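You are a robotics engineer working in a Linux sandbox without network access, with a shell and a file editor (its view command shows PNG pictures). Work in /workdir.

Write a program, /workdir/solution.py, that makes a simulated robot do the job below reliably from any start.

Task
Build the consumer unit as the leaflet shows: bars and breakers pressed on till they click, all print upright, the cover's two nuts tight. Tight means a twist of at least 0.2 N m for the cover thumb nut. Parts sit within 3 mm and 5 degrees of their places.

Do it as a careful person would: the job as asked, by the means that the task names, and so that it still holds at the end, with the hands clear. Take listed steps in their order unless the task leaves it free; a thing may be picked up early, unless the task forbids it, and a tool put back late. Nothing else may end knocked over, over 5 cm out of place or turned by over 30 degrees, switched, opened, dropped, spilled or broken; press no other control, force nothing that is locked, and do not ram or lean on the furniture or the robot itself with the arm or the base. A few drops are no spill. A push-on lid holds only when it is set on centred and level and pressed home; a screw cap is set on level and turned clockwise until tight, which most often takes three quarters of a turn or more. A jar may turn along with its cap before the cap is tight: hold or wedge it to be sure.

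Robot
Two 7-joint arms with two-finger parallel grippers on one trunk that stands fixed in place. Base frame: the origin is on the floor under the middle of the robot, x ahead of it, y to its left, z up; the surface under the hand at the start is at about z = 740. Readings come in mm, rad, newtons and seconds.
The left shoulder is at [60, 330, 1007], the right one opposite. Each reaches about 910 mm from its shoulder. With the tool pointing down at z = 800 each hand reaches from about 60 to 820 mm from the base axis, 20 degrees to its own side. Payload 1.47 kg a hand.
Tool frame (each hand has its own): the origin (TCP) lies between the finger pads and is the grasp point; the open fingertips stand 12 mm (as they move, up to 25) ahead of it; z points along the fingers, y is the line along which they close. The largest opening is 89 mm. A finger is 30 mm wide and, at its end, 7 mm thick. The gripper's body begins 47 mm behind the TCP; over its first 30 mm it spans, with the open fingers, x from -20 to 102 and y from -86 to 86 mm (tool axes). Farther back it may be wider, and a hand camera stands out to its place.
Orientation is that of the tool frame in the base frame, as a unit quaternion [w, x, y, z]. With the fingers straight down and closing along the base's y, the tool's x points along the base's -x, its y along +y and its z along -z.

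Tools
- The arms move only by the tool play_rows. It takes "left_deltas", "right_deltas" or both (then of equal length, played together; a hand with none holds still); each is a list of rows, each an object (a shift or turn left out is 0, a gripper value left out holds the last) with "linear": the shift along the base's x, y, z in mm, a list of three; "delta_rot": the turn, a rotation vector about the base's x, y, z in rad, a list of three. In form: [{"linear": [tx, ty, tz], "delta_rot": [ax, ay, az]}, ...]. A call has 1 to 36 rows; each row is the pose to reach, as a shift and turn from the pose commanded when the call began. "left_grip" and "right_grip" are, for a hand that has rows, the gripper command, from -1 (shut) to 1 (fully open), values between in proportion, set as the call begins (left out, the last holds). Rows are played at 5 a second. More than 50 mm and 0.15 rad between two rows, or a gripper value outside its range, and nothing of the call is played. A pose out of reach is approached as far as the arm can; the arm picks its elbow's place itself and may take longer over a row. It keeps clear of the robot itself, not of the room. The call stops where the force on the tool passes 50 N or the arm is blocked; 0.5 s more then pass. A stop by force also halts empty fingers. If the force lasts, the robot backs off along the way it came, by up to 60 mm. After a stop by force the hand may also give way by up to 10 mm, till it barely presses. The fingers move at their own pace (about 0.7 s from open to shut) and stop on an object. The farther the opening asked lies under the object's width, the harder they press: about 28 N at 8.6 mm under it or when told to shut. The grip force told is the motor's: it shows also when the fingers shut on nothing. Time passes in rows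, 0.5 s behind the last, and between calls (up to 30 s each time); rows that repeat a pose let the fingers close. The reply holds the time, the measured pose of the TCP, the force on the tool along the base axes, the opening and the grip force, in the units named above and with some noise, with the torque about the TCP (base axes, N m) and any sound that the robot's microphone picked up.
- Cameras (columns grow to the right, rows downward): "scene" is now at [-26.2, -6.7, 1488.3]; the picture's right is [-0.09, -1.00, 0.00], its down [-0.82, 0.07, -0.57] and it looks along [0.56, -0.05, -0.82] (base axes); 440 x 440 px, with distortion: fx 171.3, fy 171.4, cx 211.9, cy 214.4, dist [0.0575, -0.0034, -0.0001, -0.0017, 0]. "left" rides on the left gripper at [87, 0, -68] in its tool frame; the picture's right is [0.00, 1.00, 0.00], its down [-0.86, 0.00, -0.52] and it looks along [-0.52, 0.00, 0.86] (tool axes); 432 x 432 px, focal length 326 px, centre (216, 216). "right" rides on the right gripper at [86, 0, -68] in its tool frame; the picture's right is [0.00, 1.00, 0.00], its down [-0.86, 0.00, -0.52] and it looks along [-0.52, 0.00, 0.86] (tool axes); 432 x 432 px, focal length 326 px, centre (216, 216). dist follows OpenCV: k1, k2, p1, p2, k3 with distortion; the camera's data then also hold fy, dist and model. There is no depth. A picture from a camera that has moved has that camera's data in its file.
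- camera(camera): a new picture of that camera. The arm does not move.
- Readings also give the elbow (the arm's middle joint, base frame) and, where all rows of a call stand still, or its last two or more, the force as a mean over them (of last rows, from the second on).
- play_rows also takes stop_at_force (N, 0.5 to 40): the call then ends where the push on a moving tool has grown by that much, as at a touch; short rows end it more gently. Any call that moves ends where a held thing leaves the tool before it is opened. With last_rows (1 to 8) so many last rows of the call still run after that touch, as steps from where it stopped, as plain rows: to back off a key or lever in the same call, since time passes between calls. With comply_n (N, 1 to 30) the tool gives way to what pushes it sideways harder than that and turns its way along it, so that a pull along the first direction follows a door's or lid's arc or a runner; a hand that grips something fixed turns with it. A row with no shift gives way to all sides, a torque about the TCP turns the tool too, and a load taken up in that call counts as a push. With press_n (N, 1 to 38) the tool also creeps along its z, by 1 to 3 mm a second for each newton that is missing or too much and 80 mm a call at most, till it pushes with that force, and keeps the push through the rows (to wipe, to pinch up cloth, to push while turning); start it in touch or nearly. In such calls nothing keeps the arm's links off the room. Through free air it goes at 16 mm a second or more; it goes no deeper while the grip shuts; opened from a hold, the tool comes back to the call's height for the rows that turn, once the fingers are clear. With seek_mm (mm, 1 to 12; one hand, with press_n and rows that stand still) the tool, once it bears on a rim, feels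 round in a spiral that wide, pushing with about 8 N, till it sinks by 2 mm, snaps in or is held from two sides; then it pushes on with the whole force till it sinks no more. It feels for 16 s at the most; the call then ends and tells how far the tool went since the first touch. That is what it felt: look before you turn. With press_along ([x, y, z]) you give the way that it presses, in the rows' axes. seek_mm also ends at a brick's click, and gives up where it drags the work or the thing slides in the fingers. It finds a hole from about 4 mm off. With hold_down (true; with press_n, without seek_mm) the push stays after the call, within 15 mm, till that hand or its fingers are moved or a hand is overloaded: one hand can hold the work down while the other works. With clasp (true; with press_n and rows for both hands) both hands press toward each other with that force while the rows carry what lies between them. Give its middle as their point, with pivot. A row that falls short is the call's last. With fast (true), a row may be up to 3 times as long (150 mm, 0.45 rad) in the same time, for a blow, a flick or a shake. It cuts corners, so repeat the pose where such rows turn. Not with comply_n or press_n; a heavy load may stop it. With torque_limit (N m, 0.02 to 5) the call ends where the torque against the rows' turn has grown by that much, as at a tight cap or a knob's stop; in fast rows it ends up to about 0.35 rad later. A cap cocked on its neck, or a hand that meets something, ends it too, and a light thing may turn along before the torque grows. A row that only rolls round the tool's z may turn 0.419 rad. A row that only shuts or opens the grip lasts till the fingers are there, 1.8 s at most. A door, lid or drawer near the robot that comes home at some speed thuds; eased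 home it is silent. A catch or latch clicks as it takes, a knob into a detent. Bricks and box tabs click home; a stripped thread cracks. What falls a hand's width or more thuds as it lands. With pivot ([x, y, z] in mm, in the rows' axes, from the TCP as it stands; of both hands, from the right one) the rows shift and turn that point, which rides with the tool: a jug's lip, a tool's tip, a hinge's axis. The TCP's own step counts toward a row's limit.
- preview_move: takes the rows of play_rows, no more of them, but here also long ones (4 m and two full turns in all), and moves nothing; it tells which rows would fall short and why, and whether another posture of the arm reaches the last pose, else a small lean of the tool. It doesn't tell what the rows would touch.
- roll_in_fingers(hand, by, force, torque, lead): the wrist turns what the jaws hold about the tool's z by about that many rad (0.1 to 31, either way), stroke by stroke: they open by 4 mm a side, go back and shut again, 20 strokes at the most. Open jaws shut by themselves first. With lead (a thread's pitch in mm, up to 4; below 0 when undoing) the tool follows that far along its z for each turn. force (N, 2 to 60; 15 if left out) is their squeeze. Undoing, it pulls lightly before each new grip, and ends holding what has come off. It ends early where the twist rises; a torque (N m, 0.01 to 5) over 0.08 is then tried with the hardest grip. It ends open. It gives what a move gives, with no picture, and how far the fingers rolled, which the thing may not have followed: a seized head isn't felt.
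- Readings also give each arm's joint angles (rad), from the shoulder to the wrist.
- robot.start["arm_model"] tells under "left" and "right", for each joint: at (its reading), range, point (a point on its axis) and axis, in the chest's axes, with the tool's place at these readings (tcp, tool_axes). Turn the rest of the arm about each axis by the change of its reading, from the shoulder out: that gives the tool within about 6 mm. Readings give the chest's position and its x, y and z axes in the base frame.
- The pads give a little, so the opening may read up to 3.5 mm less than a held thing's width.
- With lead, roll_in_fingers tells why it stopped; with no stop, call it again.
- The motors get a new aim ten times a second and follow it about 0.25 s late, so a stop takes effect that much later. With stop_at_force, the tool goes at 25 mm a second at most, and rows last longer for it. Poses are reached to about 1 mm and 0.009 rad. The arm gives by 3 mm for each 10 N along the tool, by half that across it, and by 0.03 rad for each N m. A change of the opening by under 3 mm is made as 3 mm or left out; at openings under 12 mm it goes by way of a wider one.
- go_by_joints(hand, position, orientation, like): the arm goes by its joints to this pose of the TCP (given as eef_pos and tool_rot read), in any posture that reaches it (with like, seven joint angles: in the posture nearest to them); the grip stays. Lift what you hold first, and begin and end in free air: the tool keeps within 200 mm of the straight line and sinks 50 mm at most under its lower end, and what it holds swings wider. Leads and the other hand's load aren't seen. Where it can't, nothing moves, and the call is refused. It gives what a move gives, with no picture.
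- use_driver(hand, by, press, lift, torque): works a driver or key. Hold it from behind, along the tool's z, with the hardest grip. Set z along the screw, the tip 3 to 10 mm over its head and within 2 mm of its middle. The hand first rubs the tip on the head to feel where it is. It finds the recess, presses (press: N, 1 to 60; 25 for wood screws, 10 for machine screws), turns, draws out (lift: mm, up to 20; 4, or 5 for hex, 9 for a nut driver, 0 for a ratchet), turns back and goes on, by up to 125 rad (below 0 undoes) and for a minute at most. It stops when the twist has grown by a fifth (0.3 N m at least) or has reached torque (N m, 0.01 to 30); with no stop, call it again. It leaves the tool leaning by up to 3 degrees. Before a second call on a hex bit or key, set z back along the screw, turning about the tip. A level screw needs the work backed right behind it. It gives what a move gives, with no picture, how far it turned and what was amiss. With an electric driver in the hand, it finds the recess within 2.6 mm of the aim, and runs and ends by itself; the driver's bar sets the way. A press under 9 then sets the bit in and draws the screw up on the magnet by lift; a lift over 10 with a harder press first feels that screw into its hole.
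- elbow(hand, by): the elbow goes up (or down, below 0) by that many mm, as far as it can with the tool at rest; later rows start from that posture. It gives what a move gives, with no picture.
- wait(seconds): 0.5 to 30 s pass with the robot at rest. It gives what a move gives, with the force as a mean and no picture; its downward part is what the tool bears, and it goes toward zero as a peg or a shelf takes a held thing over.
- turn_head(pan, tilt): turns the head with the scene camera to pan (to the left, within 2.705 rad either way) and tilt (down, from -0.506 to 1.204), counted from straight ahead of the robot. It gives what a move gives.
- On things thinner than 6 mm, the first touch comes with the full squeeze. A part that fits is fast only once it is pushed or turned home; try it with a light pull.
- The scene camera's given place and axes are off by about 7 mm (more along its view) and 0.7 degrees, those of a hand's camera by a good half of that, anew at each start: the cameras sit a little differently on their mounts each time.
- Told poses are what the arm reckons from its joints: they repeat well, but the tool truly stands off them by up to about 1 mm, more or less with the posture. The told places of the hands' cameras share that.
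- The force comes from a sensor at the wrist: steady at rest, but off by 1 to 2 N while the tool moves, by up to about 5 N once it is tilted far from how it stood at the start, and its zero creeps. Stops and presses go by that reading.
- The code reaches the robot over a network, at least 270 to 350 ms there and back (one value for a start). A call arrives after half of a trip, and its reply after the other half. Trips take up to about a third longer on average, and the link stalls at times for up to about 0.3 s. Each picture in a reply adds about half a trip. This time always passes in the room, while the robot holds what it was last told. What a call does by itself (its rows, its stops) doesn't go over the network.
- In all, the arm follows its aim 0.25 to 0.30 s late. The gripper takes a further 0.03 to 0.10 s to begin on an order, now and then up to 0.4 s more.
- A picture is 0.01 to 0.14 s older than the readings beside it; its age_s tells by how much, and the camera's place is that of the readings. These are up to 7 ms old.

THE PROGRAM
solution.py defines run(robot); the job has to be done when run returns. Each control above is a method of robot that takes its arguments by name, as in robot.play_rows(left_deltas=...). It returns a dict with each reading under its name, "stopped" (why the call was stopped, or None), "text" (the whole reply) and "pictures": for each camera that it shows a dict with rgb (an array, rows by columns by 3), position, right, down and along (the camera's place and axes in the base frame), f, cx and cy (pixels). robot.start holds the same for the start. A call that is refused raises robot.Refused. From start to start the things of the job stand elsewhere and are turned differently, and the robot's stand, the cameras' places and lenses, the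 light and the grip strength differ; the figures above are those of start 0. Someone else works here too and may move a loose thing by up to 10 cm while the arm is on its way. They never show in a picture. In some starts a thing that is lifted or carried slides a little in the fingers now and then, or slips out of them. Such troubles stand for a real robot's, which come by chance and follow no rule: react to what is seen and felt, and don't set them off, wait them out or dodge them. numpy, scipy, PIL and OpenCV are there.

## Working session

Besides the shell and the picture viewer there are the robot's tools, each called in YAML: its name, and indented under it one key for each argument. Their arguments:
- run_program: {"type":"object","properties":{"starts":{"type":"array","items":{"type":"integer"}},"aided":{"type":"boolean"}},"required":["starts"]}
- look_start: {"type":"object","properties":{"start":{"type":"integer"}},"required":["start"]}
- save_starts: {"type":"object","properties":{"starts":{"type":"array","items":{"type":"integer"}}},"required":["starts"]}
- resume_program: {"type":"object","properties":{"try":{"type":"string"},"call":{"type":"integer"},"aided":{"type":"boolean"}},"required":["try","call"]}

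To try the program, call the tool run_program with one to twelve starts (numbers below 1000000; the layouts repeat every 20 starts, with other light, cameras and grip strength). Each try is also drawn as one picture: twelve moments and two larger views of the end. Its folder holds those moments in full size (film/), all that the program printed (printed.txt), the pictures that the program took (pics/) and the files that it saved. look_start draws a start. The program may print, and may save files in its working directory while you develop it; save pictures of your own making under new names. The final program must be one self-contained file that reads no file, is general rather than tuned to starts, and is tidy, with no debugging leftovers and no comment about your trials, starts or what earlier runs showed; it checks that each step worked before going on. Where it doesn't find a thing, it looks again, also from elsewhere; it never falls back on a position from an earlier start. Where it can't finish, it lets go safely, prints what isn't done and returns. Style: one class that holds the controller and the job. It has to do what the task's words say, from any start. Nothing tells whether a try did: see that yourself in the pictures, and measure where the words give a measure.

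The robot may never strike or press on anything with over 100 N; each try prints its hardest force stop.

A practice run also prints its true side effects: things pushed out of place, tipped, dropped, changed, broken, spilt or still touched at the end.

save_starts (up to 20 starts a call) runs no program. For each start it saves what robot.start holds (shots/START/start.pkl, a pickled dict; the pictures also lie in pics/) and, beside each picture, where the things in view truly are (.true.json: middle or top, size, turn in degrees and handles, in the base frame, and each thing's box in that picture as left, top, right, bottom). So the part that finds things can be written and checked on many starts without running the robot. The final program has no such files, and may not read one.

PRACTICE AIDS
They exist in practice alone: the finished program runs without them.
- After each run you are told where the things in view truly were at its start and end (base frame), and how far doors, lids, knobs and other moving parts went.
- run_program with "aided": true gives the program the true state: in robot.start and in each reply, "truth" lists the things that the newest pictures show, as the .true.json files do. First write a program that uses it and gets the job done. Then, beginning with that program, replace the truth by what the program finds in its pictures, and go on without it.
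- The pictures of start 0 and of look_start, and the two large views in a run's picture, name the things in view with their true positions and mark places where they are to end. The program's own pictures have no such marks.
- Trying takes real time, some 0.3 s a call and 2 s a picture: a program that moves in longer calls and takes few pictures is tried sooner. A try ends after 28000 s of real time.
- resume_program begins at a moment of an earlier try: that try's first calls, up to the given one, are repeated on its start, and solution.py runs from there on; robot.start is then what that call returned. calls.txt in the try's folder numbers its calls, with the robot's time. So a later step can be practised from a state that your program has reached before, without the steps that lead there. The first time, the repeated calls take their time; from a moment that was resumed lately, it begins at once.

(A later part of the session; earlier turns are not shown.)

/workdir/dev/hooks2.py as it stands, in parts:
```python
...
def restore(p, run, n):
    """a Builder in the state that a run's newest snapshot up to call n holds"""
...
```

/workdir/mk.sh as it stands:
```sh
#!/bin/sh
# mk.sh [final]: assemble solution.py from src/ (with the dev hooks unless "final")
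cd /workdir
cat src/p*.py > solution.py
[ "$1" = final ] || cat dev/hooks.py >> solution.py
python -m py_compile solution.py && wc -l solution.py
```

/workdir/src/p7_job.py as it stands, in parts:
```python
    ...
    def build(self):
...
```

```bash
cd /workdir && cat src/p7*; cat dev/hooks.py dev/hooks2.py dev/hooks3.py
```

```text
    # ------------------------------------------------------------ handling the parts

    def close_on(self, hand, name, grasp, pose, first_shot, slack):
        """Glides from the stand-off to a grasp, feeling its way, and grips; notes how the part is held."""
        tool, opening, shape = pose @ grasp.tools[0], self.width(hand), self.shape(name)
        self.glide(hand, tool @ shift(-0.9 * STAND_OFF * Z))
        self.glide(hand, tool, stop_at_force=7, step=5)
        gripped = apart(self.tool(hand), tool)[0] < 3
        if gripped:
            self.settle(hand, tool, within=1.0)
            self.open_to(hand, 0)
            gripped = abs(self.width(hand) - grasp.widths[0] + 1) < 3
        if not gripped:
            self.open_to(hand, opening)
            self.nudge(hand, -STAND_OFF * tool[:3, 2])
            raise RuntimeError("the fingers did not get hold of it")
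        shot = self.shoot(hand)
        pose = self.fit(shape, pose, [first_shot, shot], self.others(name), slack, reaches=(6, 4, 3, 2, 2))
        off = inverse(shot.tool) @ pose @ grasp.tools[0]
        pose = frame(turn(Y, turn_vector(off[:3, :3])[1]), off[:3, 3] * (1, 0, 1)) @ inverse(grasp.tools[0])
        self.held[hand] = SimpleNamespace(name=name, pose=pose, grasp=grasp, doubts=0,
                                          shape=self.traced(shape, shot.tool @ pose, shot))

    def let_go(self, hand, gap=2.5):
        """Opens the fingers a little; gives the part's name and pose."""
        held = self.held.pop(hand)
        pose = self.tool(hand) @ held.pose
        self.open_to(hand, held.grasp.widths[0] + 2 * gap)
        return held.name, pose

    def pick(self, name):
        hand, grasp = self.plan_pick(name)
        planned, gaps = self.poses[name] @ grasp.tools, (8, 5, 2.5)
        rooms = np.array([self.finger_room(planned, grasp.widths, gap, self.solids(name), 3)[0] for gap in gaps])
        self.open_to(hand, grasp.widths[0] + 2 * gaps[np.argmax(rooms >= rooms[-1] - 0.1)])
        self.go_to(hand, self.stood_off(planned[0]), planned[0])
        shot = self.shoot(hand)
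        self.recheck(shot, name)
        distance, angle = apart(self.poses[name] @ grasp.tools[0], planned[0])
        if distance > 12 or angle > 0.2 or not np.isfinite(self.hold_costs(name, grasp, self.poses[name])[0]):
            raise RuntimeError("it has to be taken in another way")
        self.close_on(hand, name, grasp, self.poses[name], shot, self.slack(name))
        del self.poses[name]
        self.nudge(hand, CARRY_HEIGHT * Z, step=15)
        self.track(hand)

    def hand_over(self, giver, grasp, pose):
        taker, held = OTHER[giver], self.held[giver]
        self.open_to(taker, grasp.widths[0] + 12)
        self.go_to(giver, pose @ inverse(held.pose))
        self.track(giver)
        tool = self.tool(giver) @ held.pose @ grasp.tools[0]
        self.go_to(taker, self.stood_off(tool), tool, make_way=False)
        shot = self.shoot(taker)
        seen, score, _ = self.measure(held.name, self.slid_poses(giver)[:20], shot, IN_THE_AIR)
        if score < POOR_FIT:
            raise RuntimeError("it cannot be made out in the fingers")
        giver_boxes = self.tool(giver) @ gripper_boxes(self.width(giver))
        if self.finger_room(seen @ grasp.tools, grasp.widths, 6, giver_boxes)[0] < 0:
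            raise RuntimeError("it has slid into the way")
        self.close_on(taker, held.name, grasp, seen, shot, IN_THE_AIR)
        self.let_go(giver, gap=5)
        self.nudge(giver, -STAND_OFF * self.tool(giver)[:3, 2])
        self.track(taker)

    def put_down(self, hand):
        """Lays the held part on bare table, to be found there anew."""
        tool = self.plan_put_down(hand) @ inverse(self.held[hand].pose)
        self.go_to(hand, shift(CARRY_HEIGHT * Z) @ tool, tool)
        self.glide(hand, shift(-10 * Z) @ tool, stop_at_force=3, step=4)
        name, pose = self.let_go(hand, gap=4)
        self.lost[name] = pose[:3, 3]
        self.nudge(hand, CARRY_HEIGHT * Z)

    def pass_on(self, hand):
        """Takes a held part to its place, or to the other hand, or back to the table."""
        name, grasp = self.held[hand].name, self.held_grasp(hand)
        costs, meeting = self.seat_costs(hand, name, grasp)[:, 0], [np.inf]
        if name in BARS + MODULES and costs.min() > HAND_OVER_COST + 3:
            meeting = self.plan_hand_over(hand, name, grasp, np.zeros(1))
        if self.held[hand].doubts > 2:
            self.put_down(hand)
        elif meeting[0] + 1 < costs.min():
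            self.hand_over(hand, *meeting[2:])
        elif np.isfinite(costs.min()):
            self.seat(hand, self.seats(name)[costs.argmin()])
        else:
            self.put_down(hand)

    # ------------------------------------------------------------ building

    def seat(self, hand, seat):
        """Lowers the held part to its place, steered by pictures of it and the base, and leaves it there."""
        held = self.held[hand]
        name, shape = held.name, self.shape(held.name)
        entry, aside = shape.entry * Z, -3 * X * (name in MODULES)

        def goal(offset=0 * Z):
            return self.poses["base"] @ shift(offset) @ seat @ inverse(held.pose)

        def look():
            self.recheck(self.track(hand), "base")
            if not np.isfinite(self.hold_costs(name, self.held_grasp(hand), self.poses["base"] @ seat, True)[0]):
                raise RuntimeError("it has slid too far in the fingers")

        def height():
            return self.tool(hand)[2, 3] - goal()[2, 3]

        self.go_to(hand, self.over_seat(name, goal(aside)), goal())
        look()
        self.settle(hand, self.over_seat(name, goal(aside)), held.pose[:3, 3], within=1.2)
        if self.glide(hand, goal(aside + entry), stop_at_force=7, step=5):
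            raise RuntimeError("it met something on its way down")
        look()
        self.settle(hand, goal(entry), held.pose[:3, 3])
        self.clicked = False
        self.glide(hand, goal(-2 * Z), stop_at_force=4, step=3)
        newtons, low_enough = (10, 6.5) if name in BARS + MODULES else (4, 2.5)
        self.push(hand, newtons, comply_n=1.5)
        for reach in (1.2, 1.8, 2.6):
            if height() > low_enough:
                self.wiggle(hand, 4, reach, 1 / max(shape.radius, 80), self.tool(hand)[:3, :3] @ held.pose[:3, 3])
                self.push(hand, newtons, comply_n=1.5)
        down = height() < low_enough
        self.push(hand, 1, comply_n=1.5)
        if not down:
            raise RuntimeError("it does not go down to its place")
        self.let_go(hand)
        self.placed, self.poses[name] = name, self.poses["base"] @ seat
        self.glide(hand, self.over_seat(name, self.tool(hand)), step=15)

    def push(self, hand, newtons, way=(0, 0, 0), **options):
        """Presses straight down with a force while the tool shifts sideways."""
        self.nudge(hand, way, step=0.7, hold=5, press_n=newtons, press_along=[0, 0, -1], **options)

    def wiggle(self, hand, newtons, reach, twist=0.0, pivot=(0, 0, 0)):
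        """Moves the tool to and fro while it presses down, so that a part goes in where it fits."""
        waves = reach * np.sin(np.outer(np.arange(1, 37) * np.pi / 18, (3, 4, 5)))
        rows = [{"linear": [x, y, 0], "delta_rot": [0, 0, twist * arc]} for x, y, arc in waves.tolist()]
        self.command("play_rows", **{hand + "_deltas": rows}, press_n=newtons, press_along=[0, 0, -1],
                     pivot=[float(v) for v in pivot])

    def press_till_click(self, hand, tool):
        """Presses harder and harder, and steers against the arm's give so that the part stays upright."""
        at_rest, drift, steered = self.force(hand), np.zeros(3), np.zeros(3)
        self.glide(hand, shift(-2 * Z) @ tool, stop_at_force=4, step=3)
        for newtons in (6, 10, 14, 18, 22, 26, 30, 34, 38):
            miss = (tool[:3, 3] - self.tool(hand)[:3, 3] + GIVE * (self.force(hand) - at_rest)) * (1, 1, 0)
            drift += 0.4 * miss * (newtons > 6)
            steered += miss + drift
            self.push(hand, newtons, miss + drift)
            if self.clicked:
                break
        for reach in (1.2, 2.2):
            if not self.clicked:
                self.wiggle(hand, newtons, reach)
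        if not self.clicked:
            self.nudge(hand, 0.15 * steered - 4 * Z, step=0.5, hold=2)
        log("    pressed", newtons, self.clicked, "height", self.tool(hand)[2, 3] - tool[2, 3])
        for share in (2 / 3, 1 / 3, 0.05):
            self.push(hand, max(share * newtons, 1), -steered / 3)

    def inspect(self, hand, name):
        """Looks whether a part stands in its place, and gives its pose relative to that."""
        shot = self.shoot(hand)
        self.recheck(shot, "base")
        seats = self.poses["base"] @ self.seats(name)
        seat = seats[(seats[:, :3, 0] @ self.poses[name][:3, 0]).argmax()]
        pose, score, _ = self.measure(name, [seat], shot, IN_SEAT)
        self.poses[name] = seat
        if score < FAIR_FIT or length((place(pose, self.shape(name).centre) - place(seat, self.shape(name).centre))[:2]) > 4:
            self.placed, self.lost[name] = None, self.poses.pop(name)[:3, 3]
            raise RuntimeError("it does not stand in its place")
        return inverse(seat) @ pose

    def hover(self, choices, rise, name):
        """Takes a hand over the handiest of some series of tool poses at a part, given in the base's frame."""
        plans = []
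        for hand, (index, tools) in itertools.product(HANDS, enumerate(self.poses["base"] @ choices)):
            cost, postures = self.reach(hand, tools, shift(rise * Z) @ tools)
            room = clearance(tools[:, None] @ gripper_boxes(NUT_WIDTH + 6), self.obstacles("base", name)).min()
            plans.append((cost.mean() + 2 * np.ptp(postures[:, 6]) + 100 * (room < 3), hand, index))
        _, hand, index = min(plans)
        tool = self.poses["base"] @ choices[index, 0]
        self.go_to(hand, shift(rise * Z) @ tool, tool)
        return hand, index

    def press_home(self, name):
        """Presses on a part with the shut fingers, beside its toggle, till it clicks."""
        top = KINDS[name].seat + ((0, 3, 62) if name in MODULES else (0, 0, 27))
        presses = frame(turn(Z, [0, np.pi]) @ turn(X, np.pi), top + finger_tip(0) * Z)
        rise = max(CARRY_HEIGHT - top[2], 35)
        hand, index = self.hover(presses[:, None], rise, name)
        self.open_to(hand, 50)
        self.inspect(hand, name)
        if not self.clicked:
            tool = self.poses["base"] @ presses[index]
            self.open_to(hand, 0)
            self.settle(hand, shift(20 * Z) @ tool, within=0.8)
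            self.press_till_click(hand, tool)
            self.nudge(hand, rise * Z, step=15)
            self.open_to(hand, 50)
            self.inspect(hand, name)
        if not self.clicked:
            raise RuntimeError("it does not click")

    def fasten(self, name):
        """Makes a part fast that stands in its place."""
        if name in NUTS:
            self.tighten(name)
        elif name == "cover":
            self.inspect(min(HANDS, key=lambda hand: apart(self.tool(hand), self.poses[name])[0]), name)
        else:
            self.press_home(name)
        self.placed = None
        del self.poses[name]
        self.add(name)

    def add(self, name):
        self.done.append(name)
        self.shapes["base"] = base_shape([
            (KINDS[part].paint if material == "paint" else material, shift(KINDS[part].seat) @ b)
            for part in self.done if part not in NUTS for material, b in self.shape(part).parts])

    def tighten(self, name):
        """Turns a nut down its stud in short strokes, with the fingers set off to clear the modules."""
        stud = KINDS[name].seat * (1, 1, 0) + (RIM + 9.5 + finger_tip(NUT_WIDTH)) * Z
        holds = frame(turn(Z, [0, np.pi]) @ turn(X, np.pi), stud + 10 * np.sign(stud[0]) * X)
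        hand, index = self.hover(spin(Z, [0, STROKE / 2, -STROKE / 2], stud) @ holds[:, None], 50, name)
        self.open_to(hand, NUT_WIDTH + 5)
        self.inspect(hand, name)
        middle, axis = self.poses["base"] @ holds[index], place(inverse(holds[index]), stud)

        def stroke(angle, sink, opening, **options):
            """Sets the fingers, then turns about the stud to an angle from the middle."""
            now = self.tool(hand)[:3, :3]
            swing = (angle + angle_about(Z, now[:, 1], middle[:3, 1])) * Z
            return self.nudge(hand, -sink * Z, swing, delay=3, pivot=(now @ axis).tolist(),
                              **self.grip(hand, opening), **options)

        def twist():
            lever = self.tool(hand)[:3, :3] @ axis / 1000
            return self.state[hand + "_wrist_torque"][2] - np.cross(lever, self.force(hand))[2]

        def holds_twist():
            """Turns on in small steps, and tells whether the twist at rest has reached its mark."""
            slack = twist()
            for angle in STROKE / 2 - 0.04 * np.arange(1, 20):
                stroke(angle, 0, 0, hold=2)
                log("    twist", twist() - slack)
                if twist() - slack > TIGHT:
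                    return True
            return False

        self.settle(hand, shift(50 * Z) @ middle, within=0.8)
        if self.glide(hand, middle, stop_at_force=7, step=5):
            raise RuntimeError("the fingers met something")
        snug = tight = False
        for count in range(45):
            stroke(STROKE / 2, -0.8 * (count > 0 and not snug), NUT_WIDTH + 5, fast=True, roll=0.35)
            if snug:
                tight, snug = holds_twist(), False
            else:
                snug = bool(stroke(-STROKE / 2, 0.8, 0, torque_limit=TIGHT, roll=0.14))
            if tight:
                break
        stroke(0, 0, NUT_WIDTH + 5)
        self.nudge(hand, 30 * Z, step=15)
        top = self.feel(hand, self.poses["base"] @ shift((finger_tip(0) - finger_tip(NUT_WIDTH) + 6.5) * Z) @ holds[index])
        log("    nut top", top - self.table, "strokes", count)
        if not tight or top > self.table + RIM + 3 + NUT_HEIGHT + 2:
            raise RuntimeError("it does not turn down tight")

    def feel(self, hand, tool):
        """The height at which the shut fingers touch something on their way down to a pose."""
        start = self.tool(hand)
        self.open_to(hand, 0)
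        self.glide(hand, tool, stop_at_force=4, step=3)
        height = self.tool(hand)[2, 3] - finger_tip(0)
        self.glide(hand, shift(20 * Z) @ start, step=15)
        return height

    def back_off(self):
        """Lifts the hands clear of the things on the table."""
        for hand in HANDS:
            rise = self.table + CARRY_HEIGHT - lowest(self.tool(hand) @ self.hand_boxes(hand))
            if rise > 10:
                self.nudge(hand, rise * Z, step=15)

    def advance(self, name):
        """Takes the next step for a part."""
        holder = next((hand for hand, held in self.held.items() if held.name == name), None)
        if not holder and name not in self.poses:
            self.lost.setdefault(name, None)
        if self.lost:
            self.search()
        elif holder:
            self.pass_on(holder)
        elif self.placed:
            self.fasten(name)
        else:
            self.pick(name)

    def install(self, name):
        """Works on a part till it is in place; gives the troubles that it met."""
        troubles, troubled = [], False
        for _ in range(30):
            if name in self.done or len(troubles) > 8:
                break
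            try:
                if troubled:
                    self.back_off()
                self.advance(name)
                troubled = False
            except (RuntimeError, self.robot.Refused) as trouble:
                troubles.append(str(trouble))
                troubled = True
                for held in self.held.values():
                    held.doubts += 1
        return troubles

    def build(self):
        if "base" not in self.poses:
            self.explore()
        for name in BARS + MODULES + ("cover",) + NUTS:
            troubles = self.install(name)
            if name not in self.done:
                print(f"Not done: {name} ({troubles[-1:]}) and what follows it.")
                break
        for hand in HANDS:
            self.park(hand)


def run(robot):
    Builder(robot).build()


# ================= development hooks (not part of the final program) =================
import os as _os, pickle as _pickle, time as _time, traceback as _tb, sys as _sys
_LOG = None
def log(*a):
    global _LOG
    if _LOG is None: _LOG = open('log.txt', 'w', buffering=1)
    _LOG.write(' '.join(np.array2string(x, precision=2, suppress_small=True, max_line_width=250) if isinstance(x, np.ndarray) else ('%.3f' % x if isinstance(x, float) else str(x)) for x in a) + '\n')
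def pose6(p): return np.r_[p[:3, 3], np.degrees(turn_vector(p[:3, :3]))]
class _Proxy:
    def __init__(s, robot):
        s._r = robot; s.start = robot.start; s.Refused = robot.Refused; s.n = 0; s.truth = None; s.t = 0
    def __getattr__(s, name):
        f = getattr(s._r, name)
        def g(**kw):
            s.n += 1
            try: r = f(**kw)
            except s.Refused as e:
                log('  #%d' % s.n, name, 'REFUSED', str(e)[:200]); raise
            if 'truth' in r: s.truth = r['truth']
            if name == 'wait' and kw['seconds'] == 0.5: s.t = r['time_s']
            elif name != 'camera':
                h = kw.get('hand') or ('left' if 'left_deltas' in kw else 'right')
                d = ''
                if name == 'play_rows':
                    rows = kw[h + '_deltas']; d = '%dx %s %s' % (len(rows), np.round(rows[-1]['linear'], 1), np.round(rows[-1]['delta_rot'], 3))
                    d += ' ' + ' '.join('%s=%s' % (k, v if isinstance(v, bool) else np.round(v, 2)) for k, v in kw.items() if not k.endswith('_deltas'))
                ex = [l for l in r['text'].split('\n') if l and not l.startswith(('left_', 'right_', 'chest', 'head', 'time_s', 'left joints', 'right joints', 'truth'))]
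                s.t = r['time_s']
                log('  #%d t%.0f' % (s.n, r['time_s']), h[0], name[:4], d, '->', r[h + '_eef_pos'], 'F', r.get(h + '_mean force') or r[h + '_force'], 'T', r[h + '_wrist_torque'], 'w', r[h + '_width'], r[h + '_joint angles'] if name != 'play_rows' else '', ' | '.join(ex)[:300])
            return r
        return g
def _wrap(name, after=None, before=None):
    f = getattr(Builder, name, None)
    if f is None: return
    def g(self, *a, **k):
        if before: before(self, *a, **k)
        t = _time.process_time()
        try: r = f(self, *a, **k)
        except Exception as e:
            log('!!', name, type(e).__name__, str(e)[:200]); raise
        if after: after(self, r, _time.process_time() - t, *a, **k)
        return r
    setattr(Builder, name, g)
def snapshot(self):
    return {k: v for k, v in self.__dict__.items() if k not in ('robot', 'shapes')}
def _shot(self, shot, t, hand):
    _os.makedirs('rec', exist_ok=True)
    shot.n = self.robot.n
    d = dict(vars(shot)); d['rgb'] = d['rgb'].astype(np.uint8)
    st = snapshot(self); st['state'] = {k: v for k, v in st['state'].items() if k != 'pictures'}
    _pickle.dump((d, st, self.robot.truth), open('rec/%04d.pkl' % shot.n, 'wb'))
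    log('  #%d shot' % shot.n, hand)
_wrap('shoot', _shot)
_wrap('calibrate', lambda s, r, t, *a: log('calibrated cpu', t, 'table', s.table, 'base', pose6(s.poses['base']), 'L', pose6(inverse(CAMERA)@s.mount['left']), s.gains['left'], 'R', pose6(inverse(CAMERA)@s.mount['right']), s.gains['right']))
_wrap('detect', lambda s, r, t, names, shots, *a, **k: log('detect cpu', t, [x.n for x in shots], 'missing', [n for n in names if n not in s.poses], {n: np.round(pose6(s.poses[n])[:3]).tolist() for n in names if n in s.poses}))
exec(open('/workdir/dev/hooks2.py').read())
def run(robot):
    p = _Proxy(robot); t = _time.time()
    try:
        dev_run(p)
    except Exception:
        log(_tb.format_exc()); print(_tb.format_exc()[-600:])
    log('END sim %.0f real %.0f cpu %.0f calls %d' % (p.t, _time.time() - t, _time.process_time(), p.n))
def _measured(s, r, t, name, guesses, shot, slack, *a, **k):
    g = guesses[0]; d = inverse(g) @ r[0]
    if name == s._want or len(guesses) > 1 or r[1] < 0.4 and r[2] > 0.3 or name == 'base' or slack != NEAR_TABLE or np.linalg.norm(d[:3, 3]) > 2: log('    measure', name, len(guesses), 'score', float(r[1]), 'share', float(r[2]), 'moved', pose6(d), *(['cpu', t] if t > 0.3 else []))
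_wrap('measure', _measured)
Builder._want = None
def _begin(kind):
    def f(s, *a, **k):
        _os.makedirs('snap', exist_ok=True)
        st = snapshot(s); st['state'] = None
        _pickle.dump(st, open('snap/%04d.pkl' % s.robot.n, 'wb'))
        log('==', kind, '@%d' % s.robot.n, *[x for x in a if isinstance(x, str)], [h.name for h in s.held.values()])
    return f
for _n in ('pick', 'pass_on', 'search', 'fasten'): _wrap(_n, before=_begin(_n))
for _n in ('seat', 'hand_over', 'put_down', 'wiggle'): _wrap(_n, before=lambda s, *a, _n=_n, **k: log(' --', _n, *[x for x in a if isinstance(x, str)], *([a[1][:3, 3]] if _n == 'press' else [])))
def _planned(s, r, t, name):
    g = r[1]; T = s.poses[name] @ g.tools[0]
    log('    plan', r[0], 'w', float(g.widths[0]), 'lean', float(np.degrees(np.arccos(np.clip(-T[2, 2], -1, 1)))), 'tip', place(g.tools[0], finger_tip(g.widths[0]) * Z), 'cpu', t)
_wrap('plan_pick', _planned)
_wrap('add', lambda s, r, t, name: log('DONE', name, 't', float(s.robot.t)))
_wrap('close_on', lambda s, r, t, hand, name, grasp, *a: log('    gripped off', pose6(s.held[hand].pose @ grasp.tools[0]), 'traced', len(s.held[hand].shape.edges)))
def _track(f):
    def g(s, hand):
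        old = s.held[hand].pose; shot = f(s, hand); h = s.held[hand]
        log('    track', h.name, 'edges', float(s.judge(h.shape, shot.tool @ h.pose, [shot], s.others(h.name), [])[1]), *([] if np.allclose(old, h.pose) else ['SLID', pose6(inverse(old) @ h.pose)]))
        return shot
    return g
Builder.track = _track(Builder.track)
def restore(p, run, n):
    """a Builder in the state that a run's newest snapshot up to call n holds"""
    import glob
    start = p.start; p.start = _pickle.load(open('/workdir/shots/0/start.pkl', 'rb'))
    b = Builder(p); p.start = start
    f = [f for f in sorted(glob.glob('/workdir/runs/%s/snap/*.pkl' % run)) if int(f[-8:-4]) <= n][-1]
    b.__dict__.update(_pickle.load(open(f, 'rb'))); b.state = start; p.n = n
    for h in b.held.values(): h.doubts = getattr(h, 'doubts', 0)
    done, b.done = b.done, []
    for d in done: b.add(d)
    return b
def dev_run(p):
    Builder(p).build()
if _os.path.exists('/workdir/dev/hooks3.py'): exec(open('/workdir/dev/hooks3.py').read())
def dev_run(p):
    b = restore(p, '017_start42', 845)
    b.install('first nut')
```

```bash
cd /workdir && ls runs | tail -12 && tail -25 runs/019*/log.txt | cut -c1-330
```

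```text
014_start45
014_start47
015_start45
016_start40
016_start42
016_start45
016_start47
016_start48
016_start49
017_start42
018_start42
019_start42
  #889 t1654 r play 13x [-0.3 -0.2  1. ] [-2.00e-03 -1.00e-03 -1.37e+00] pivot=[-6.13  7.9   0.02] right_grip=-1.0 torque_limit=0.3 -> [431.0, -208.7, 826.3] F [0.6, -2.4, -0.5] T [0.02, -0.05, -0.04] w 26.700  stops so far: 1, the hardest at 50 N
  #890 t1657 r play 7x [-0.1  0.1  2.4] [ 2.000e-03 -1.000e-03  1.369e+00] pivot=[ 6.59  7.52 -0.02] right_grip=-0.29 fast=True -> [443.6, -208.9, 829.8] F [0.3, 0.1, -0.4] T [0.0, 0.01, 0.0] w 31.600  stops so far: 1, the hardest at 50 N
  #891 t1661 r play 13x [-0.  -0.1 -2.1] [ 1.000e-03  3.000e-03 -1.361e+00] pivot=[-6.06  7.96 -0.01] right_grip=-1.0 torque_limit=0.3 -> [431.0, -208.8, 829.3] F [-1.4, -1.6, 4.9] T [-0.07, -0.02, 0.03] w 26.700  stops so far: 1, the hardest at 50 N
  #892 t1663 r play 7x [-0.   0.2 -0.6] [ 2.000e-03 -1.000e-03  1.366e+00] pivot=[ 6.57  7.54 -0.02] right_grip=-0.29 fast=True -> [443.6, -209.2, 827.3] F [-0.1, 0.1, -0.7] T [0.0, -0.05, 0.0] w 31.600  stops so far: 1, the hardest at 50 N
  #893 t1667 r play 13x [0.  0.2 0.3] [-0.003 -0.004 -1.366] pivot=[-6.09  7.93  0.03] right_grip=-1.0 torque_limit=0.3 -> [430.6, -208.8, 827.2] F [1.8, -1.2, -0.2] T [0.0, 0.0, -0.04] w 26.400  stops so far: 1, the hardest at 50 N
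  #894 t1670 r play 7x [0.4 0.2 1.5] [0.004 0.003 1.364] pivot=[ 6.56  7.55 -0.03] right_grip=-0.29 fast=True -> [444.1, -208.3, 829.8] F [0.1, 0.4, -0.4] T [-0.04, -0.02, 0.01] w 31.300  stops so far: 1, the hardest at 50 N
  #895 t1673 r play 13x [-0.5 -0.7 -2.2] [-1.000e-03  2.000e-03 -1.366e+00] pivot=[-6.09  7.93  0.01] right_grip=-1.0 torque_limit=0.3 -> [431.5, -208.5, 828.9] F [-1.3, -0.4, 3.3] T [-0.05, 0.03, 0.03] w 25.500  stops so far: 1, the hardest at 50 N
  #896 t1676 r play 7x [-0.5 -0.1 -0.3] [-1.000e-03 -2.000e-03  1.366e+00] pivot=[6.57 7.54 0.01] right_grip=-0.29 fast=True -> [443.1, -209.2, 826.6] F [0.0, 0.3, -0.4] T [-0.03, -0.04, 0.01] w 31.900  stops so far: 1, the hardest at 50 N
  #897 t1680 r play 13x [0.6 0.2 1. ] [-0.002  0.004 -1.37 ] pivot=[-6.13  7.9   0.02] right_grip=-1.0 torque_limit=0.3 -> [431.0, -208.5, 826.2] F [2.5, 2.1, -0.8] T [-0.02, -0.01, 0.03] w 26.100  stops so far: 1, the hardest at 50 N
  #898 t1682 r play 7x [-0.1 -0.1  2.5] [1.000e-03 2.000e-03 1.372e+00] pivot=[ 6.62  7.5  -0.01] right_grip=-0.29 fast=True -> [443.4, -209.3, 830.1] F [0.5, 0.7, -0.4] T [-0.08, 0.03, 0.0] w 31.300  stops so far: 1, the hardest at 50 N
  #899 t1686 r play 13x [ 0.2  0.3 -2.5] [-0.    -0.005 -1.366] pivot=[-6.09  7.93  0.  ] right_grip=-1.0 torque_limit=0.3 -> [431.1, -208.9, 829.8] F [-2.6, -0.4, 5.0] T [0.01, 0.03, 0.03] w 26.700  stops so far: 1, the hardest at 50 N
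  #900 t1689 r play 7x [-0.1  0.3 -1.2] [-2.000e-03  1.000e-03  1.362e+00] pivot=[6.54 7.57 0.02] right_grip=-0.29 fast=True -> [443.6, -209.1, 826.7] F [0.4, 0.2, -0.4] T [-0.01, 0.02, 0.0] w 31.600  stops so far: 1, the hardest at 50 N
  #901 t1694 r play 13x [-0.   0.1  0.9] [-1.000e-03 -3.000e-03 -1.363e+00] pivot=[-6.07  7.95  0.01] right_grip=-1.0 torque_limit=0.3 -> [431.3, -208.8, 826.6] F [1.7, 1.2, -3.0] T [-0.04, 0.04, -0.02] w 26.700  stops so far: 1, the hardest at 50 N
  #902 t1697 r play 7x [-0.3  0.2  2.1] [ 2.00e-03 -1.00e-03  1.36e+00] pivot=[ 6.52  7.58 -0.02] right_grip=-0.29 fast=True -> [443.3, -208.9, 829.9] F [0.2, 0.8, -0.8] T [-0.09, 0.0, -0.01] w 31.600  stops so far: 1, the hardest at 50 N
  #903 t1701 r play 13x [ 0.3 -0.1 -2.3] [-0.004  0.003 -1.359] pivot=[-6.04  7.97  0.04] right_grip=-1.0 torque_limit=0.3 -> [431.3, -208.5, 829.1] F [-1.8, -1.8, 4.9] T [0.01, 0.01, 0.04] w 26.400  stops so far: 1, the hardest at 50 N
  #904 t1704 r play 7x [-0.3 -0.1 -0.4] [3.000e-03 1.000e-03 1.364e+00] pivot=[ 6.56  7.55 -0.03] right_grip=-0.29 fast=True -> [444.0, -208.4, 827.2] F [0.0, 0.8, -0.4] T [-0.1, -0.05, 0.02] w 31.600  stops so far: 1, the hardest at 50 N
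  #905 t1707 r play 13x [-0.4 -0.6  0.5] [ 3.000e-03 -1.000e-03 -1.369e+00] pivot=[-6.11  7.91 -0.03] right_grip=-1.0 torque_limit=0.3 -> [430.8, -208.8, 826.9] F [2.9, 1.4, -0.2] T [-0.07, -0.04, 0.01] w 26.100  stops so far: 1, the hardest at 50 N
  #906 t1710 r play 7x [0.1 0.2 1.7] [-2.000e-03  1.000e-03  1.369e+00] pivot=[6.59 7.52 0.02] right_grip=-0.29 fast=True -> [443.7, -209.7, 828.7] F [0.0, 0.3, -0.4] T [-0.04, -0.05, 0.02] w 31.300  stops so far: 1, the hardest at 50 N
  #907 t1714 r play 13x [-0.1  0.7 -1.1] [-0.    -0.005 -1.369] pivot=[-6.11  7.91  0.  ] right_grip=-1.0 torque_limit=0.3 -> [432.7, -209.5, 828.5] F [0.2, -1.0, 0.6] T [0.05, -0.03, -0.2] w 25.500  stops so far: 1, the hardest at 50 N | stopped in row 13 (right hand): the torque grew by the amount asked; the commanded pose is 
  #908 t1715 r play 1x [0. 0. 0.] [0. 0. 0.] right_grip=-0.29 -> [432.6, -209.5, 828.5] F [0.21, 0.28, -0.51] T [-0.05, -0.02, -0.01] w 30.700  stops so far: 1, the hardest at 50 N
  #909 t1717 r play 7x [ 0.2 -0.4  0.2] [0.006 0.003 0.458] pivot=[ 4.69  8.83 -0.05] right_grip=-0.29 -> [437.3, -211.4, 828.3] F [0.0, 0.6, 0.0] T [-0.06, -0.03, 0.01] w 30.700  stops so far: 1, the hardest at 50 N
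  #910 t1718 r play 2x [ 0.  0. 60.] [0. 0. 0.]  -> [437.3, -211.7, 888.5] F [0.5, 0.5, -0.8] T [-0.06, 0.03, 0.0] w 30.700  stops so far: 1, the hardest at 50 N
  #912 shot right
DONE first nut t 1719.600
END sim 1720 real 309 cpu 5 calls 912
```

```bash
cd /workdir && cat > dev/hooks3.py <<'E'
def dev_run(p):
    b = restore(p, '017_start42', 845)
    b.build()
E
./mk.sh
```

```text
1776 solution.py
```

resume_program:
  try: "017_start42"
  call: 845
  aided: true

```text
start 42: the program ran to its end; ended at 2020 s after 184 calls; force stops 0; side effects: none; picture: runs/020_start42/film.png
truly, at the start (base frame, mm): consumer unit base middle [441.0, -100.0, 776.0], turned -91.0 degrees; consumer unit cover middle [364.0, -413.0, 750.0], turned -101.0 degrees; neutral terminal bar middle [288.0, -61.0, 747.0], turned 87.0 degrees; earth terminal bar middle [247.0, 51.0, 747.0], turned 129.0 degrees; insulated busbar middle [233.0, -123.0, 746.0], turned 95.0 degrees; main switch module middle [378.0, 103.0, 758.0], turned 102.0 degrees; earth leakage module middle [421.0, 350.0, 758.0], turned -159.0 degrees; hob breaker module middle [233.0, 230.0, 749.0], turned -135.0 degrees; oven breaker module middle [434.0, 228.0, 749.0], turned 128.0 degrees; socket breaker module middle [496.0, 106.0, 749.0], turned -29.0 degrees; fridge breaker module middle [560.0, 220.0, 749.0], turned -10.0 degrees; light breaker module middle [350.0, 231.0, 749.0], turned 63.0 degrees; cover thumb nut middle [541.0, -303.0, 748.0], turned 125.0 degrees; cover thumb nut middle [665.0, -326.0, 748.0], turned 133.0 degrees
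truly, at the end (base frame, mm): consumer unit base middle [441.0, -101.0, 776.0], turned -92.0 degrees; consumer unit cover middle [442.0, -101.0, 804.0], turned -92.0 degrees; main switch module middle [431.0, -164.0, 782.0], turned -92.0 degrees; earth leakage module middle [432.0, -128.0, 782.0], turned -92.0 degrees; hob breaker module middle [434.0, -101.0, 783.0], turned -92.0 degrees; oven breaker module middle [435.0, -83.0, 783.0], turned -92.0 degrees; socket breaker module middle [435.0, -65.0, 783.0], turned -92.0 degrees; fridge breaker module middle [436.0, -47.0, 783.0], turned -92.0 degrees; light breaker module middle [436.0, -28.0, 783.0], turned -92.0 degrees; cover thumb nut middle [444.0, 0.0, 805.0], turned 118.0 degrees; cover thumb nut middle [438.0, -202.0, 805.0], turned 171.0 degrees
```

```bash
cd /workdir && grep -n "twist\|nut top\|^DONE\|^!!\|^== \|stopped" runs/020*/log.txt | cut -c1-250; grep -n -B3 -A12 "twist" runs/020*/log.txt | head -50 | cut -c1-250; cat runs/020*/printed.txt
```

```text
1:DONE busbar t 0.000
2:DONE earth bar t 0.000
3:DONE neutral bar t 0.000
4:DONE main switch t 0.000
5:DONE earth leakage module t 0.000
6:DONE hob breaker t 0.000
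7:DONE oven breaker t 0.000
8:DONE socket breaker t 0.000
9:DONE fridge breaker t 0.000
10:DONE light breaker t 0.000
11:DONE cover t 0.000
12:== fasten @845 first nut []
76:  #908 t1709 r play 13x [-0.  -0.  -0.8] [-0.    -0.    -1.366] pivot=[-6.13  7.9   0.02] right_grip=-1.0 torque_limit=0.3 -> [433.3, -211.4, 827.7] F [-1.2, 0.9, -0.3] T [-0.07, -0.07, -0.2] w 25.500  stops so far: 1, the hardest at 50 N | stoppe
79:    twist 0.235
81:    twist 0.265
83:    twist 0.220
85:    twist 0.208
87:    twist 0.188
89:    twist 0.128
91:    twist 0.102
93:    twist 0.029
95:    twist -0.010
97:    twist 0.012
99:    twist 0.015
101:    twist 0.263
103:    twist 0.327
107:  #926 t1746 r play 8x [  1.1   1.4 -22.7] [ 0.004 -0.001  0.016] stop_at_force=4 -> [438.2, -211.5, 836.5] F [0.4, 0.6, -0.4] T [-0.05, 0.01, 0.01] w 0.000  stops so far: 1, the hardest at 50 N | stopped in row 8 (right hand): the force on the t
109:    nut top 71.911 strokes 28
110:DONE first nut t 1748.000
111:== pick @927 second nut []
125:== pass_on @939 right ['second nut']
139:  #950 t1786 r play 5x [  0.1   0.2 -13.2] [0.    0.001 0.002] stop_at_force=4 -> [443.0, 0.1, 843.2] F [-0.2, 0.2, -0.8] T [-0.02, -0.05, 0.02] w 25.500  stops so far: 1, the hardest at 50 N | stopped in row 3 (right hand): the force on the tool
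147:== fasten @956 second nut []
209:  #1017 t1993 r play 13x [-0.  -0.  -0.8] [-0.    -0.    -1.365] pivot=[ 6.09 -7.93  0.02] right_grip=-1.0 torque_limit=0.3 -> [450.3, 9.4, 828.1] F [0.7, -0.4, 0.1] T [-0.05, -0.04, -0.18] w 25.500  stops so far: 1, the hardest at 50 N | stopped
212:    twist -0.029
214:    twist 0.151
216:    twist 0.255
218:    twist 0.173
220:    twist 0.370
224:  #1027 t2014 r play 8x [ -0.8  -1.5 -23.6] [-0.008  0.003  0.008] stop_at_force=4 -> [443.7, 10.9, 836.3] F [0.5, 0.1, 0.8] T [-0.06, 0.06, -0.01] w 0.000  stops so far: 1, the hardest at 50 N | stopped in row 8 (right hand): the force on the to
226:    nut top 71.711 strokes 28
227:DONE second nut t 2015.400
76-  #908 t1709 r play 13x [-0.  -0.  -0.8] [-0.    -0.    -1.366] pivot=[-6.13  7.9   0.02] right_grip=-1.0 torque_limit=0.3 -> [433.3, -211.4, 827.7] F [-1.2, 0.9, -0.3] T [-0.07, -0.07, -0.2] w 25.500  stops so far: 1, the hardest at 50 N | stoppe
77-  #909 t1712 r play 7x [0. 0. 0.] [0.    0.    1.063] pivot=[ 3.99  9.17 -0.02] right_grip=-0.29 fast=True -> [443.8, -210.3, 827.7] F [0.4, 0.6, -0.3] T [-0.07, 0.02, -0.01] w 31.600  stops so far: 1, the hardest at 50 N
78-  #910 t1714 r play 6x [0. 0. 0.] [-0.    -0.    -0.057] pivot=[-6.21  7.84  0.  ] right_grip=-1.0 -> [443.4, -209.9, 827.7] F [2.03, 2.67, -0.5] T [0.02, -0.18, 0.2] w 26.400  stops so far: 1, the hardest at 50 N
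79:    twist 0.235
80-  #911 t1716 r play 6x [0. 0. 0.] [-0.    -0.    -0.048] pivot=[-5.82  8.13 -0.02] right_grip=-1.0 -> [443.0, -210.6, 827.7] F [1.05, 2.33, 0.01] T [-0.01, -0.08, 0.24] w 26.700  stops so far: 1, the hardest at 50 N
81:    twist 0.265
82-  #912 t1718 r play 6x [0. 0. 0.] [-0.    -0.    -0.037] pivot=[-5.4   8.42  0.01] right_grip=-1.0 -> [442.6, -210.6, 827.7] F [1.46, 2.88, -0.41] T [-0.01, -0.05, 0.19] w 26.700  stops so far: 1, the hardest at 50 N
83:    twist 0.220
84-  #913 t1720 r play 6x [0. 0. 0.] [-0.    -0.    -0.039] pivot=[-5.08  8.62 -0.01] right_grip=-1.0 -> [442.4, -210.9, 827.7] F [2.19, 1.2, -0.59] T [-0.01, -0.04, 0.18] w 26.700  stops so far: 1, the hardest at 50 N
85:    twist 0.208
86-  #914 t1722 r play 6x [0. 0. 0.] [-0.    -0.    -0.034] pivot=[-4.68  8.84  0.  ] right_grip=-1.0 -> [442.1, -211.1, 827.7] F [1.34, 2.82, -0.19] T [-0.03, -0.04, 0.16] w 26.700  stops so far: 1, the hardest at 50 N
87:    twist 0.188
88-  #915 t1724 r play 6x [0. 0. 0.] [-0.    -0.    -0.045] pivot=[-4.42  8.97 -0.01] right_grip=-1.0 -> [441.5, -211.4, 827.7] F [1.82, 2.16, -0.12] T [0.01, -0.12, 0.1] w 26.400  stops so far: 1, the hardest at 50 N
89:    twist 0.128
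90-  #916 t1726 r play 6x [0. 0. 0.] [-0.    -0.    -0.038] pivot=[-4.    9.17 -0.03] right_grip=-1.0 -> [441.2, -211.4, 827.6] F [0.78, 0.33, -0.21] T [0.0, -0.1, 0.09] w 26.400  stops so far: 1, the hardest at 50 N
91:    twist 0.102
92-  #917 t1728 r play 6x [0. 0. 0.] [-0.    -0.    -0.037] pivot=[-3.61  9.32  0.01] right_grip=-1.0 -> [440.9, -211.9, 827.5] F [0.16, 1.43, -0.3] T [0.02, -0.06, 0.02] w 26.400  stops so far: 1, the hardest at 50 N
93:    twist 0.029
94-  #918 t1731 r play 6x [0. 0. 0.] [-0.    -0.    -0.038] pivot=[-3.25  9.46  0.02] right_grip=-1.0 -> [440.4, -211.8, 827.5] F [1.76, 0.08, -0.54] T [-0.02, -0.06, -0.03] w 26.100  stops so far: 1, the hardest at 50 N
95:    twist -0.010
96-  #919 t1733 r play 6x [0. 0. 0.] [-0.    -0.    -0.041] pivot=[-2.9   9.57  0.  ] right_grip=-1.0 -> [439.9, -211.9, 827.7] F [-0.27, 0.59, 0.21] T [-0.06, -0.01, 0.01] w 26.100  stops so far: 1, the hardest at 50 N
97:    twist 0.012
98-  #920 t1735 r play 6x [0. 0. 0.] [-0.    -0.    -0.042] pivot=[-2.53  9.68  0.  ] right_grip=-1.0 -> [439.8, -212.5, 827.8] F [-0.91, 0.56, -0.57] T [-0.15, -0.05, 0.02] w 25.500  stops so far: 1, the hardest at 50 N
99:    twist 0.015
100-  #921 t1737 r play 6x [0. 0. 0.] [-0.    -0.    -0.039] pivot=[-2.11  9.77  0.  ] right_grip=-1.0 -> [439.5, -212.6, 827.8] F [2.17, -0.58, -0.51] T [-0.06, 0.03, 0.24] w 25.500  stops so far: 1, the hardest at 50 N
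101:    twist 0.263
102-  #922 t1739 r play 6x [0. 0. 0.] [-0.    -0.    -0.051] pivot=[-1.83  9.83 -0.01] right_grip=-1.0 -> [438.9, -212.7, 827.8] F [2.5, -1.05, -0.34] T [-0.16, -0.03, 0.3] w 25.500  stops so far: 1, the hardest at 50 N
103:    twist 0.327
104-  #923 t1741 r play 5x [0. 0. 0.] [-0.    -0.    -0.161] pivot=[-1.34  9.91 -0.03] right_grip=-0.29 -> [437.1, -212.6, 827.2] F [0.4, 0.5, -0.4] T [-0.05, 0.02, 0.0] w 31.600  stops so far: 1, the hardest at 50 N
105-  #924 t1742 r play 2x [ 0.  0. 30.] [0. 0. 0.]  -> [436.6, -212.5, 857.4] F [0.1, 0.4, -0.5] T [-0.04, -0.03, 0.01] w 31.600  stops so far: 1, the hardest at 50 N
106-  #925 t1744 r play 1x [0. 0. 0.] [0. 0. 0.] right_grip=-1.0 -> [436.7, -212.5, 857.2] F [-0.01, 0.42, -0.5] T [-0.04, -0.05, 0.01] w 0.000  stops so far: 1, the hardest at 50 N
107-  #926 t1746 r play 8x [  1.1   1.4 -22.7] [ 0.004 -0.001  0.016] stop_at_force=4 -> [438.2, -211.5, 836.5] F [0.4, 0.6, -0.4] T [-0.05, 0.01, 0.01] w 0.000  stops so far: 1, the hardest at 50 N | stopped in row 8 (right hand): the force on the t
108-  #927 t1748 r play 3x [-1.6 -1.  40.9] [ 0.001 -0.001 -0.014]  -> [436.3, -212.4, 877.5] F [0.5, 0.5, -0.5] T [-0.06, 0.04, 0.01] w 0.000  stops so far: 1, the hardest at 50 N
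109-    nut top 71.911 strokes 28
110-DONE first nut t 1748.000
111-== pick @927 second nut []
112-    plan right w 26.400 lean 0.000 tip [0. 0. 7.] cpu 4.419
113-  #928 t1754 r play 1x [0. 0. 0.] [0. 0. 0.] right_grip=-0.05 -> [436.3, -212.0, 877.5] F [0.21, 0.57, -0.35] T [-0.06, -0.01, 0.0] w 42.300  stops so far: 1, the hardest at 50 N
114-  #929 t1756 r go_b  -> [541.6, -302.1, 848.0] F [0.6, 1.0, -0.3] T [-0.14, 0.03, 0.0] w 42.300 [0.192, 0.202, -0.14, 2.159, 0.045, 0.78, 1.595] stops so far: 1, the hardest at 50 N
115-  #931 shot right
--
209-  #1017 t1993 r play 13x [-0.  -0.  -0.8] [-0.    -0.    -1.365] pivot=[ 6.09 -7.93  0.02] right_grip=-1.0 torque_limit=0.3 -> [450.3, 9.4, 828.1] F [0.7, -0.4, 0.1] T [-0.05, -0.04, -0.18] w 25.500  stops so far: 1, the hardest at 50 N | stopped
210-  #1018 t1995 r play 7x [0. 0. 0.] [0.    0.    1.356] pivot=[-6.49 -7.61 -0.05] right_grip=-0.29 fast=True -> [438.0, 9.5, 827.9] F [0.4, 0.9, -0.4] T [-0.12, 0.01, 0.0] w 31.600  stops so far: 1, the hardest at 50 N
211-  #1019 t1997 r play 6x [0. 0. 0.] [-0.    -0.    -0.045] pivot=[ 6.09 -7.93 -0.04] right_grip=-1.0 -> [437.4, 8.9, 827.9] F [-1.39, -1.93, 0.94] T [0.04, -0.07, -0.06] w 25.500  stops so far: 1, the hardest at 50 N
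212:    twist -0.029
213-  #1020 t2000 r play 6x [0. 0. 0.] [-0.    -0.    -0.039] pivot=[ 5.72 -8.2  -0.03] right_grip=-1.0 -> [437.6, 9.1, 827.8] F [-2.67, -3.61, 1.1] T [-0.08, -0.03, 0.1] w 25.500  stops so far: 1, the hardest at 50 N
214:    twist 0.151
215-  #1021 t2002 r play 6x [0. 0. 0.] [-0.    -0.    -0.042] pivot=[ 5.41 -8.41 -0.04] right_grip=-1.0 -> [438.2, 9.2, 827.6] F [-2.99, -4.0, 1.67] T [-0.15, -0.06, 0.2] w 25.500  stops so far: 1, the hardest at 50 N
216:    twist 0.255
217-  #1022 t2004 r play 6x [0. 0. 0.] [-0.    -0.    -0.042] pivot=[ 5.08 -8.62 -0.06] right_grip=-1.0 -> [438.4, 9.5, 827.5] F [-2.63, -2.42, 0.88] T [-0.08, -0.17, 0.13] w 25.500  stops so far: 1, the hardest at 50 N
```

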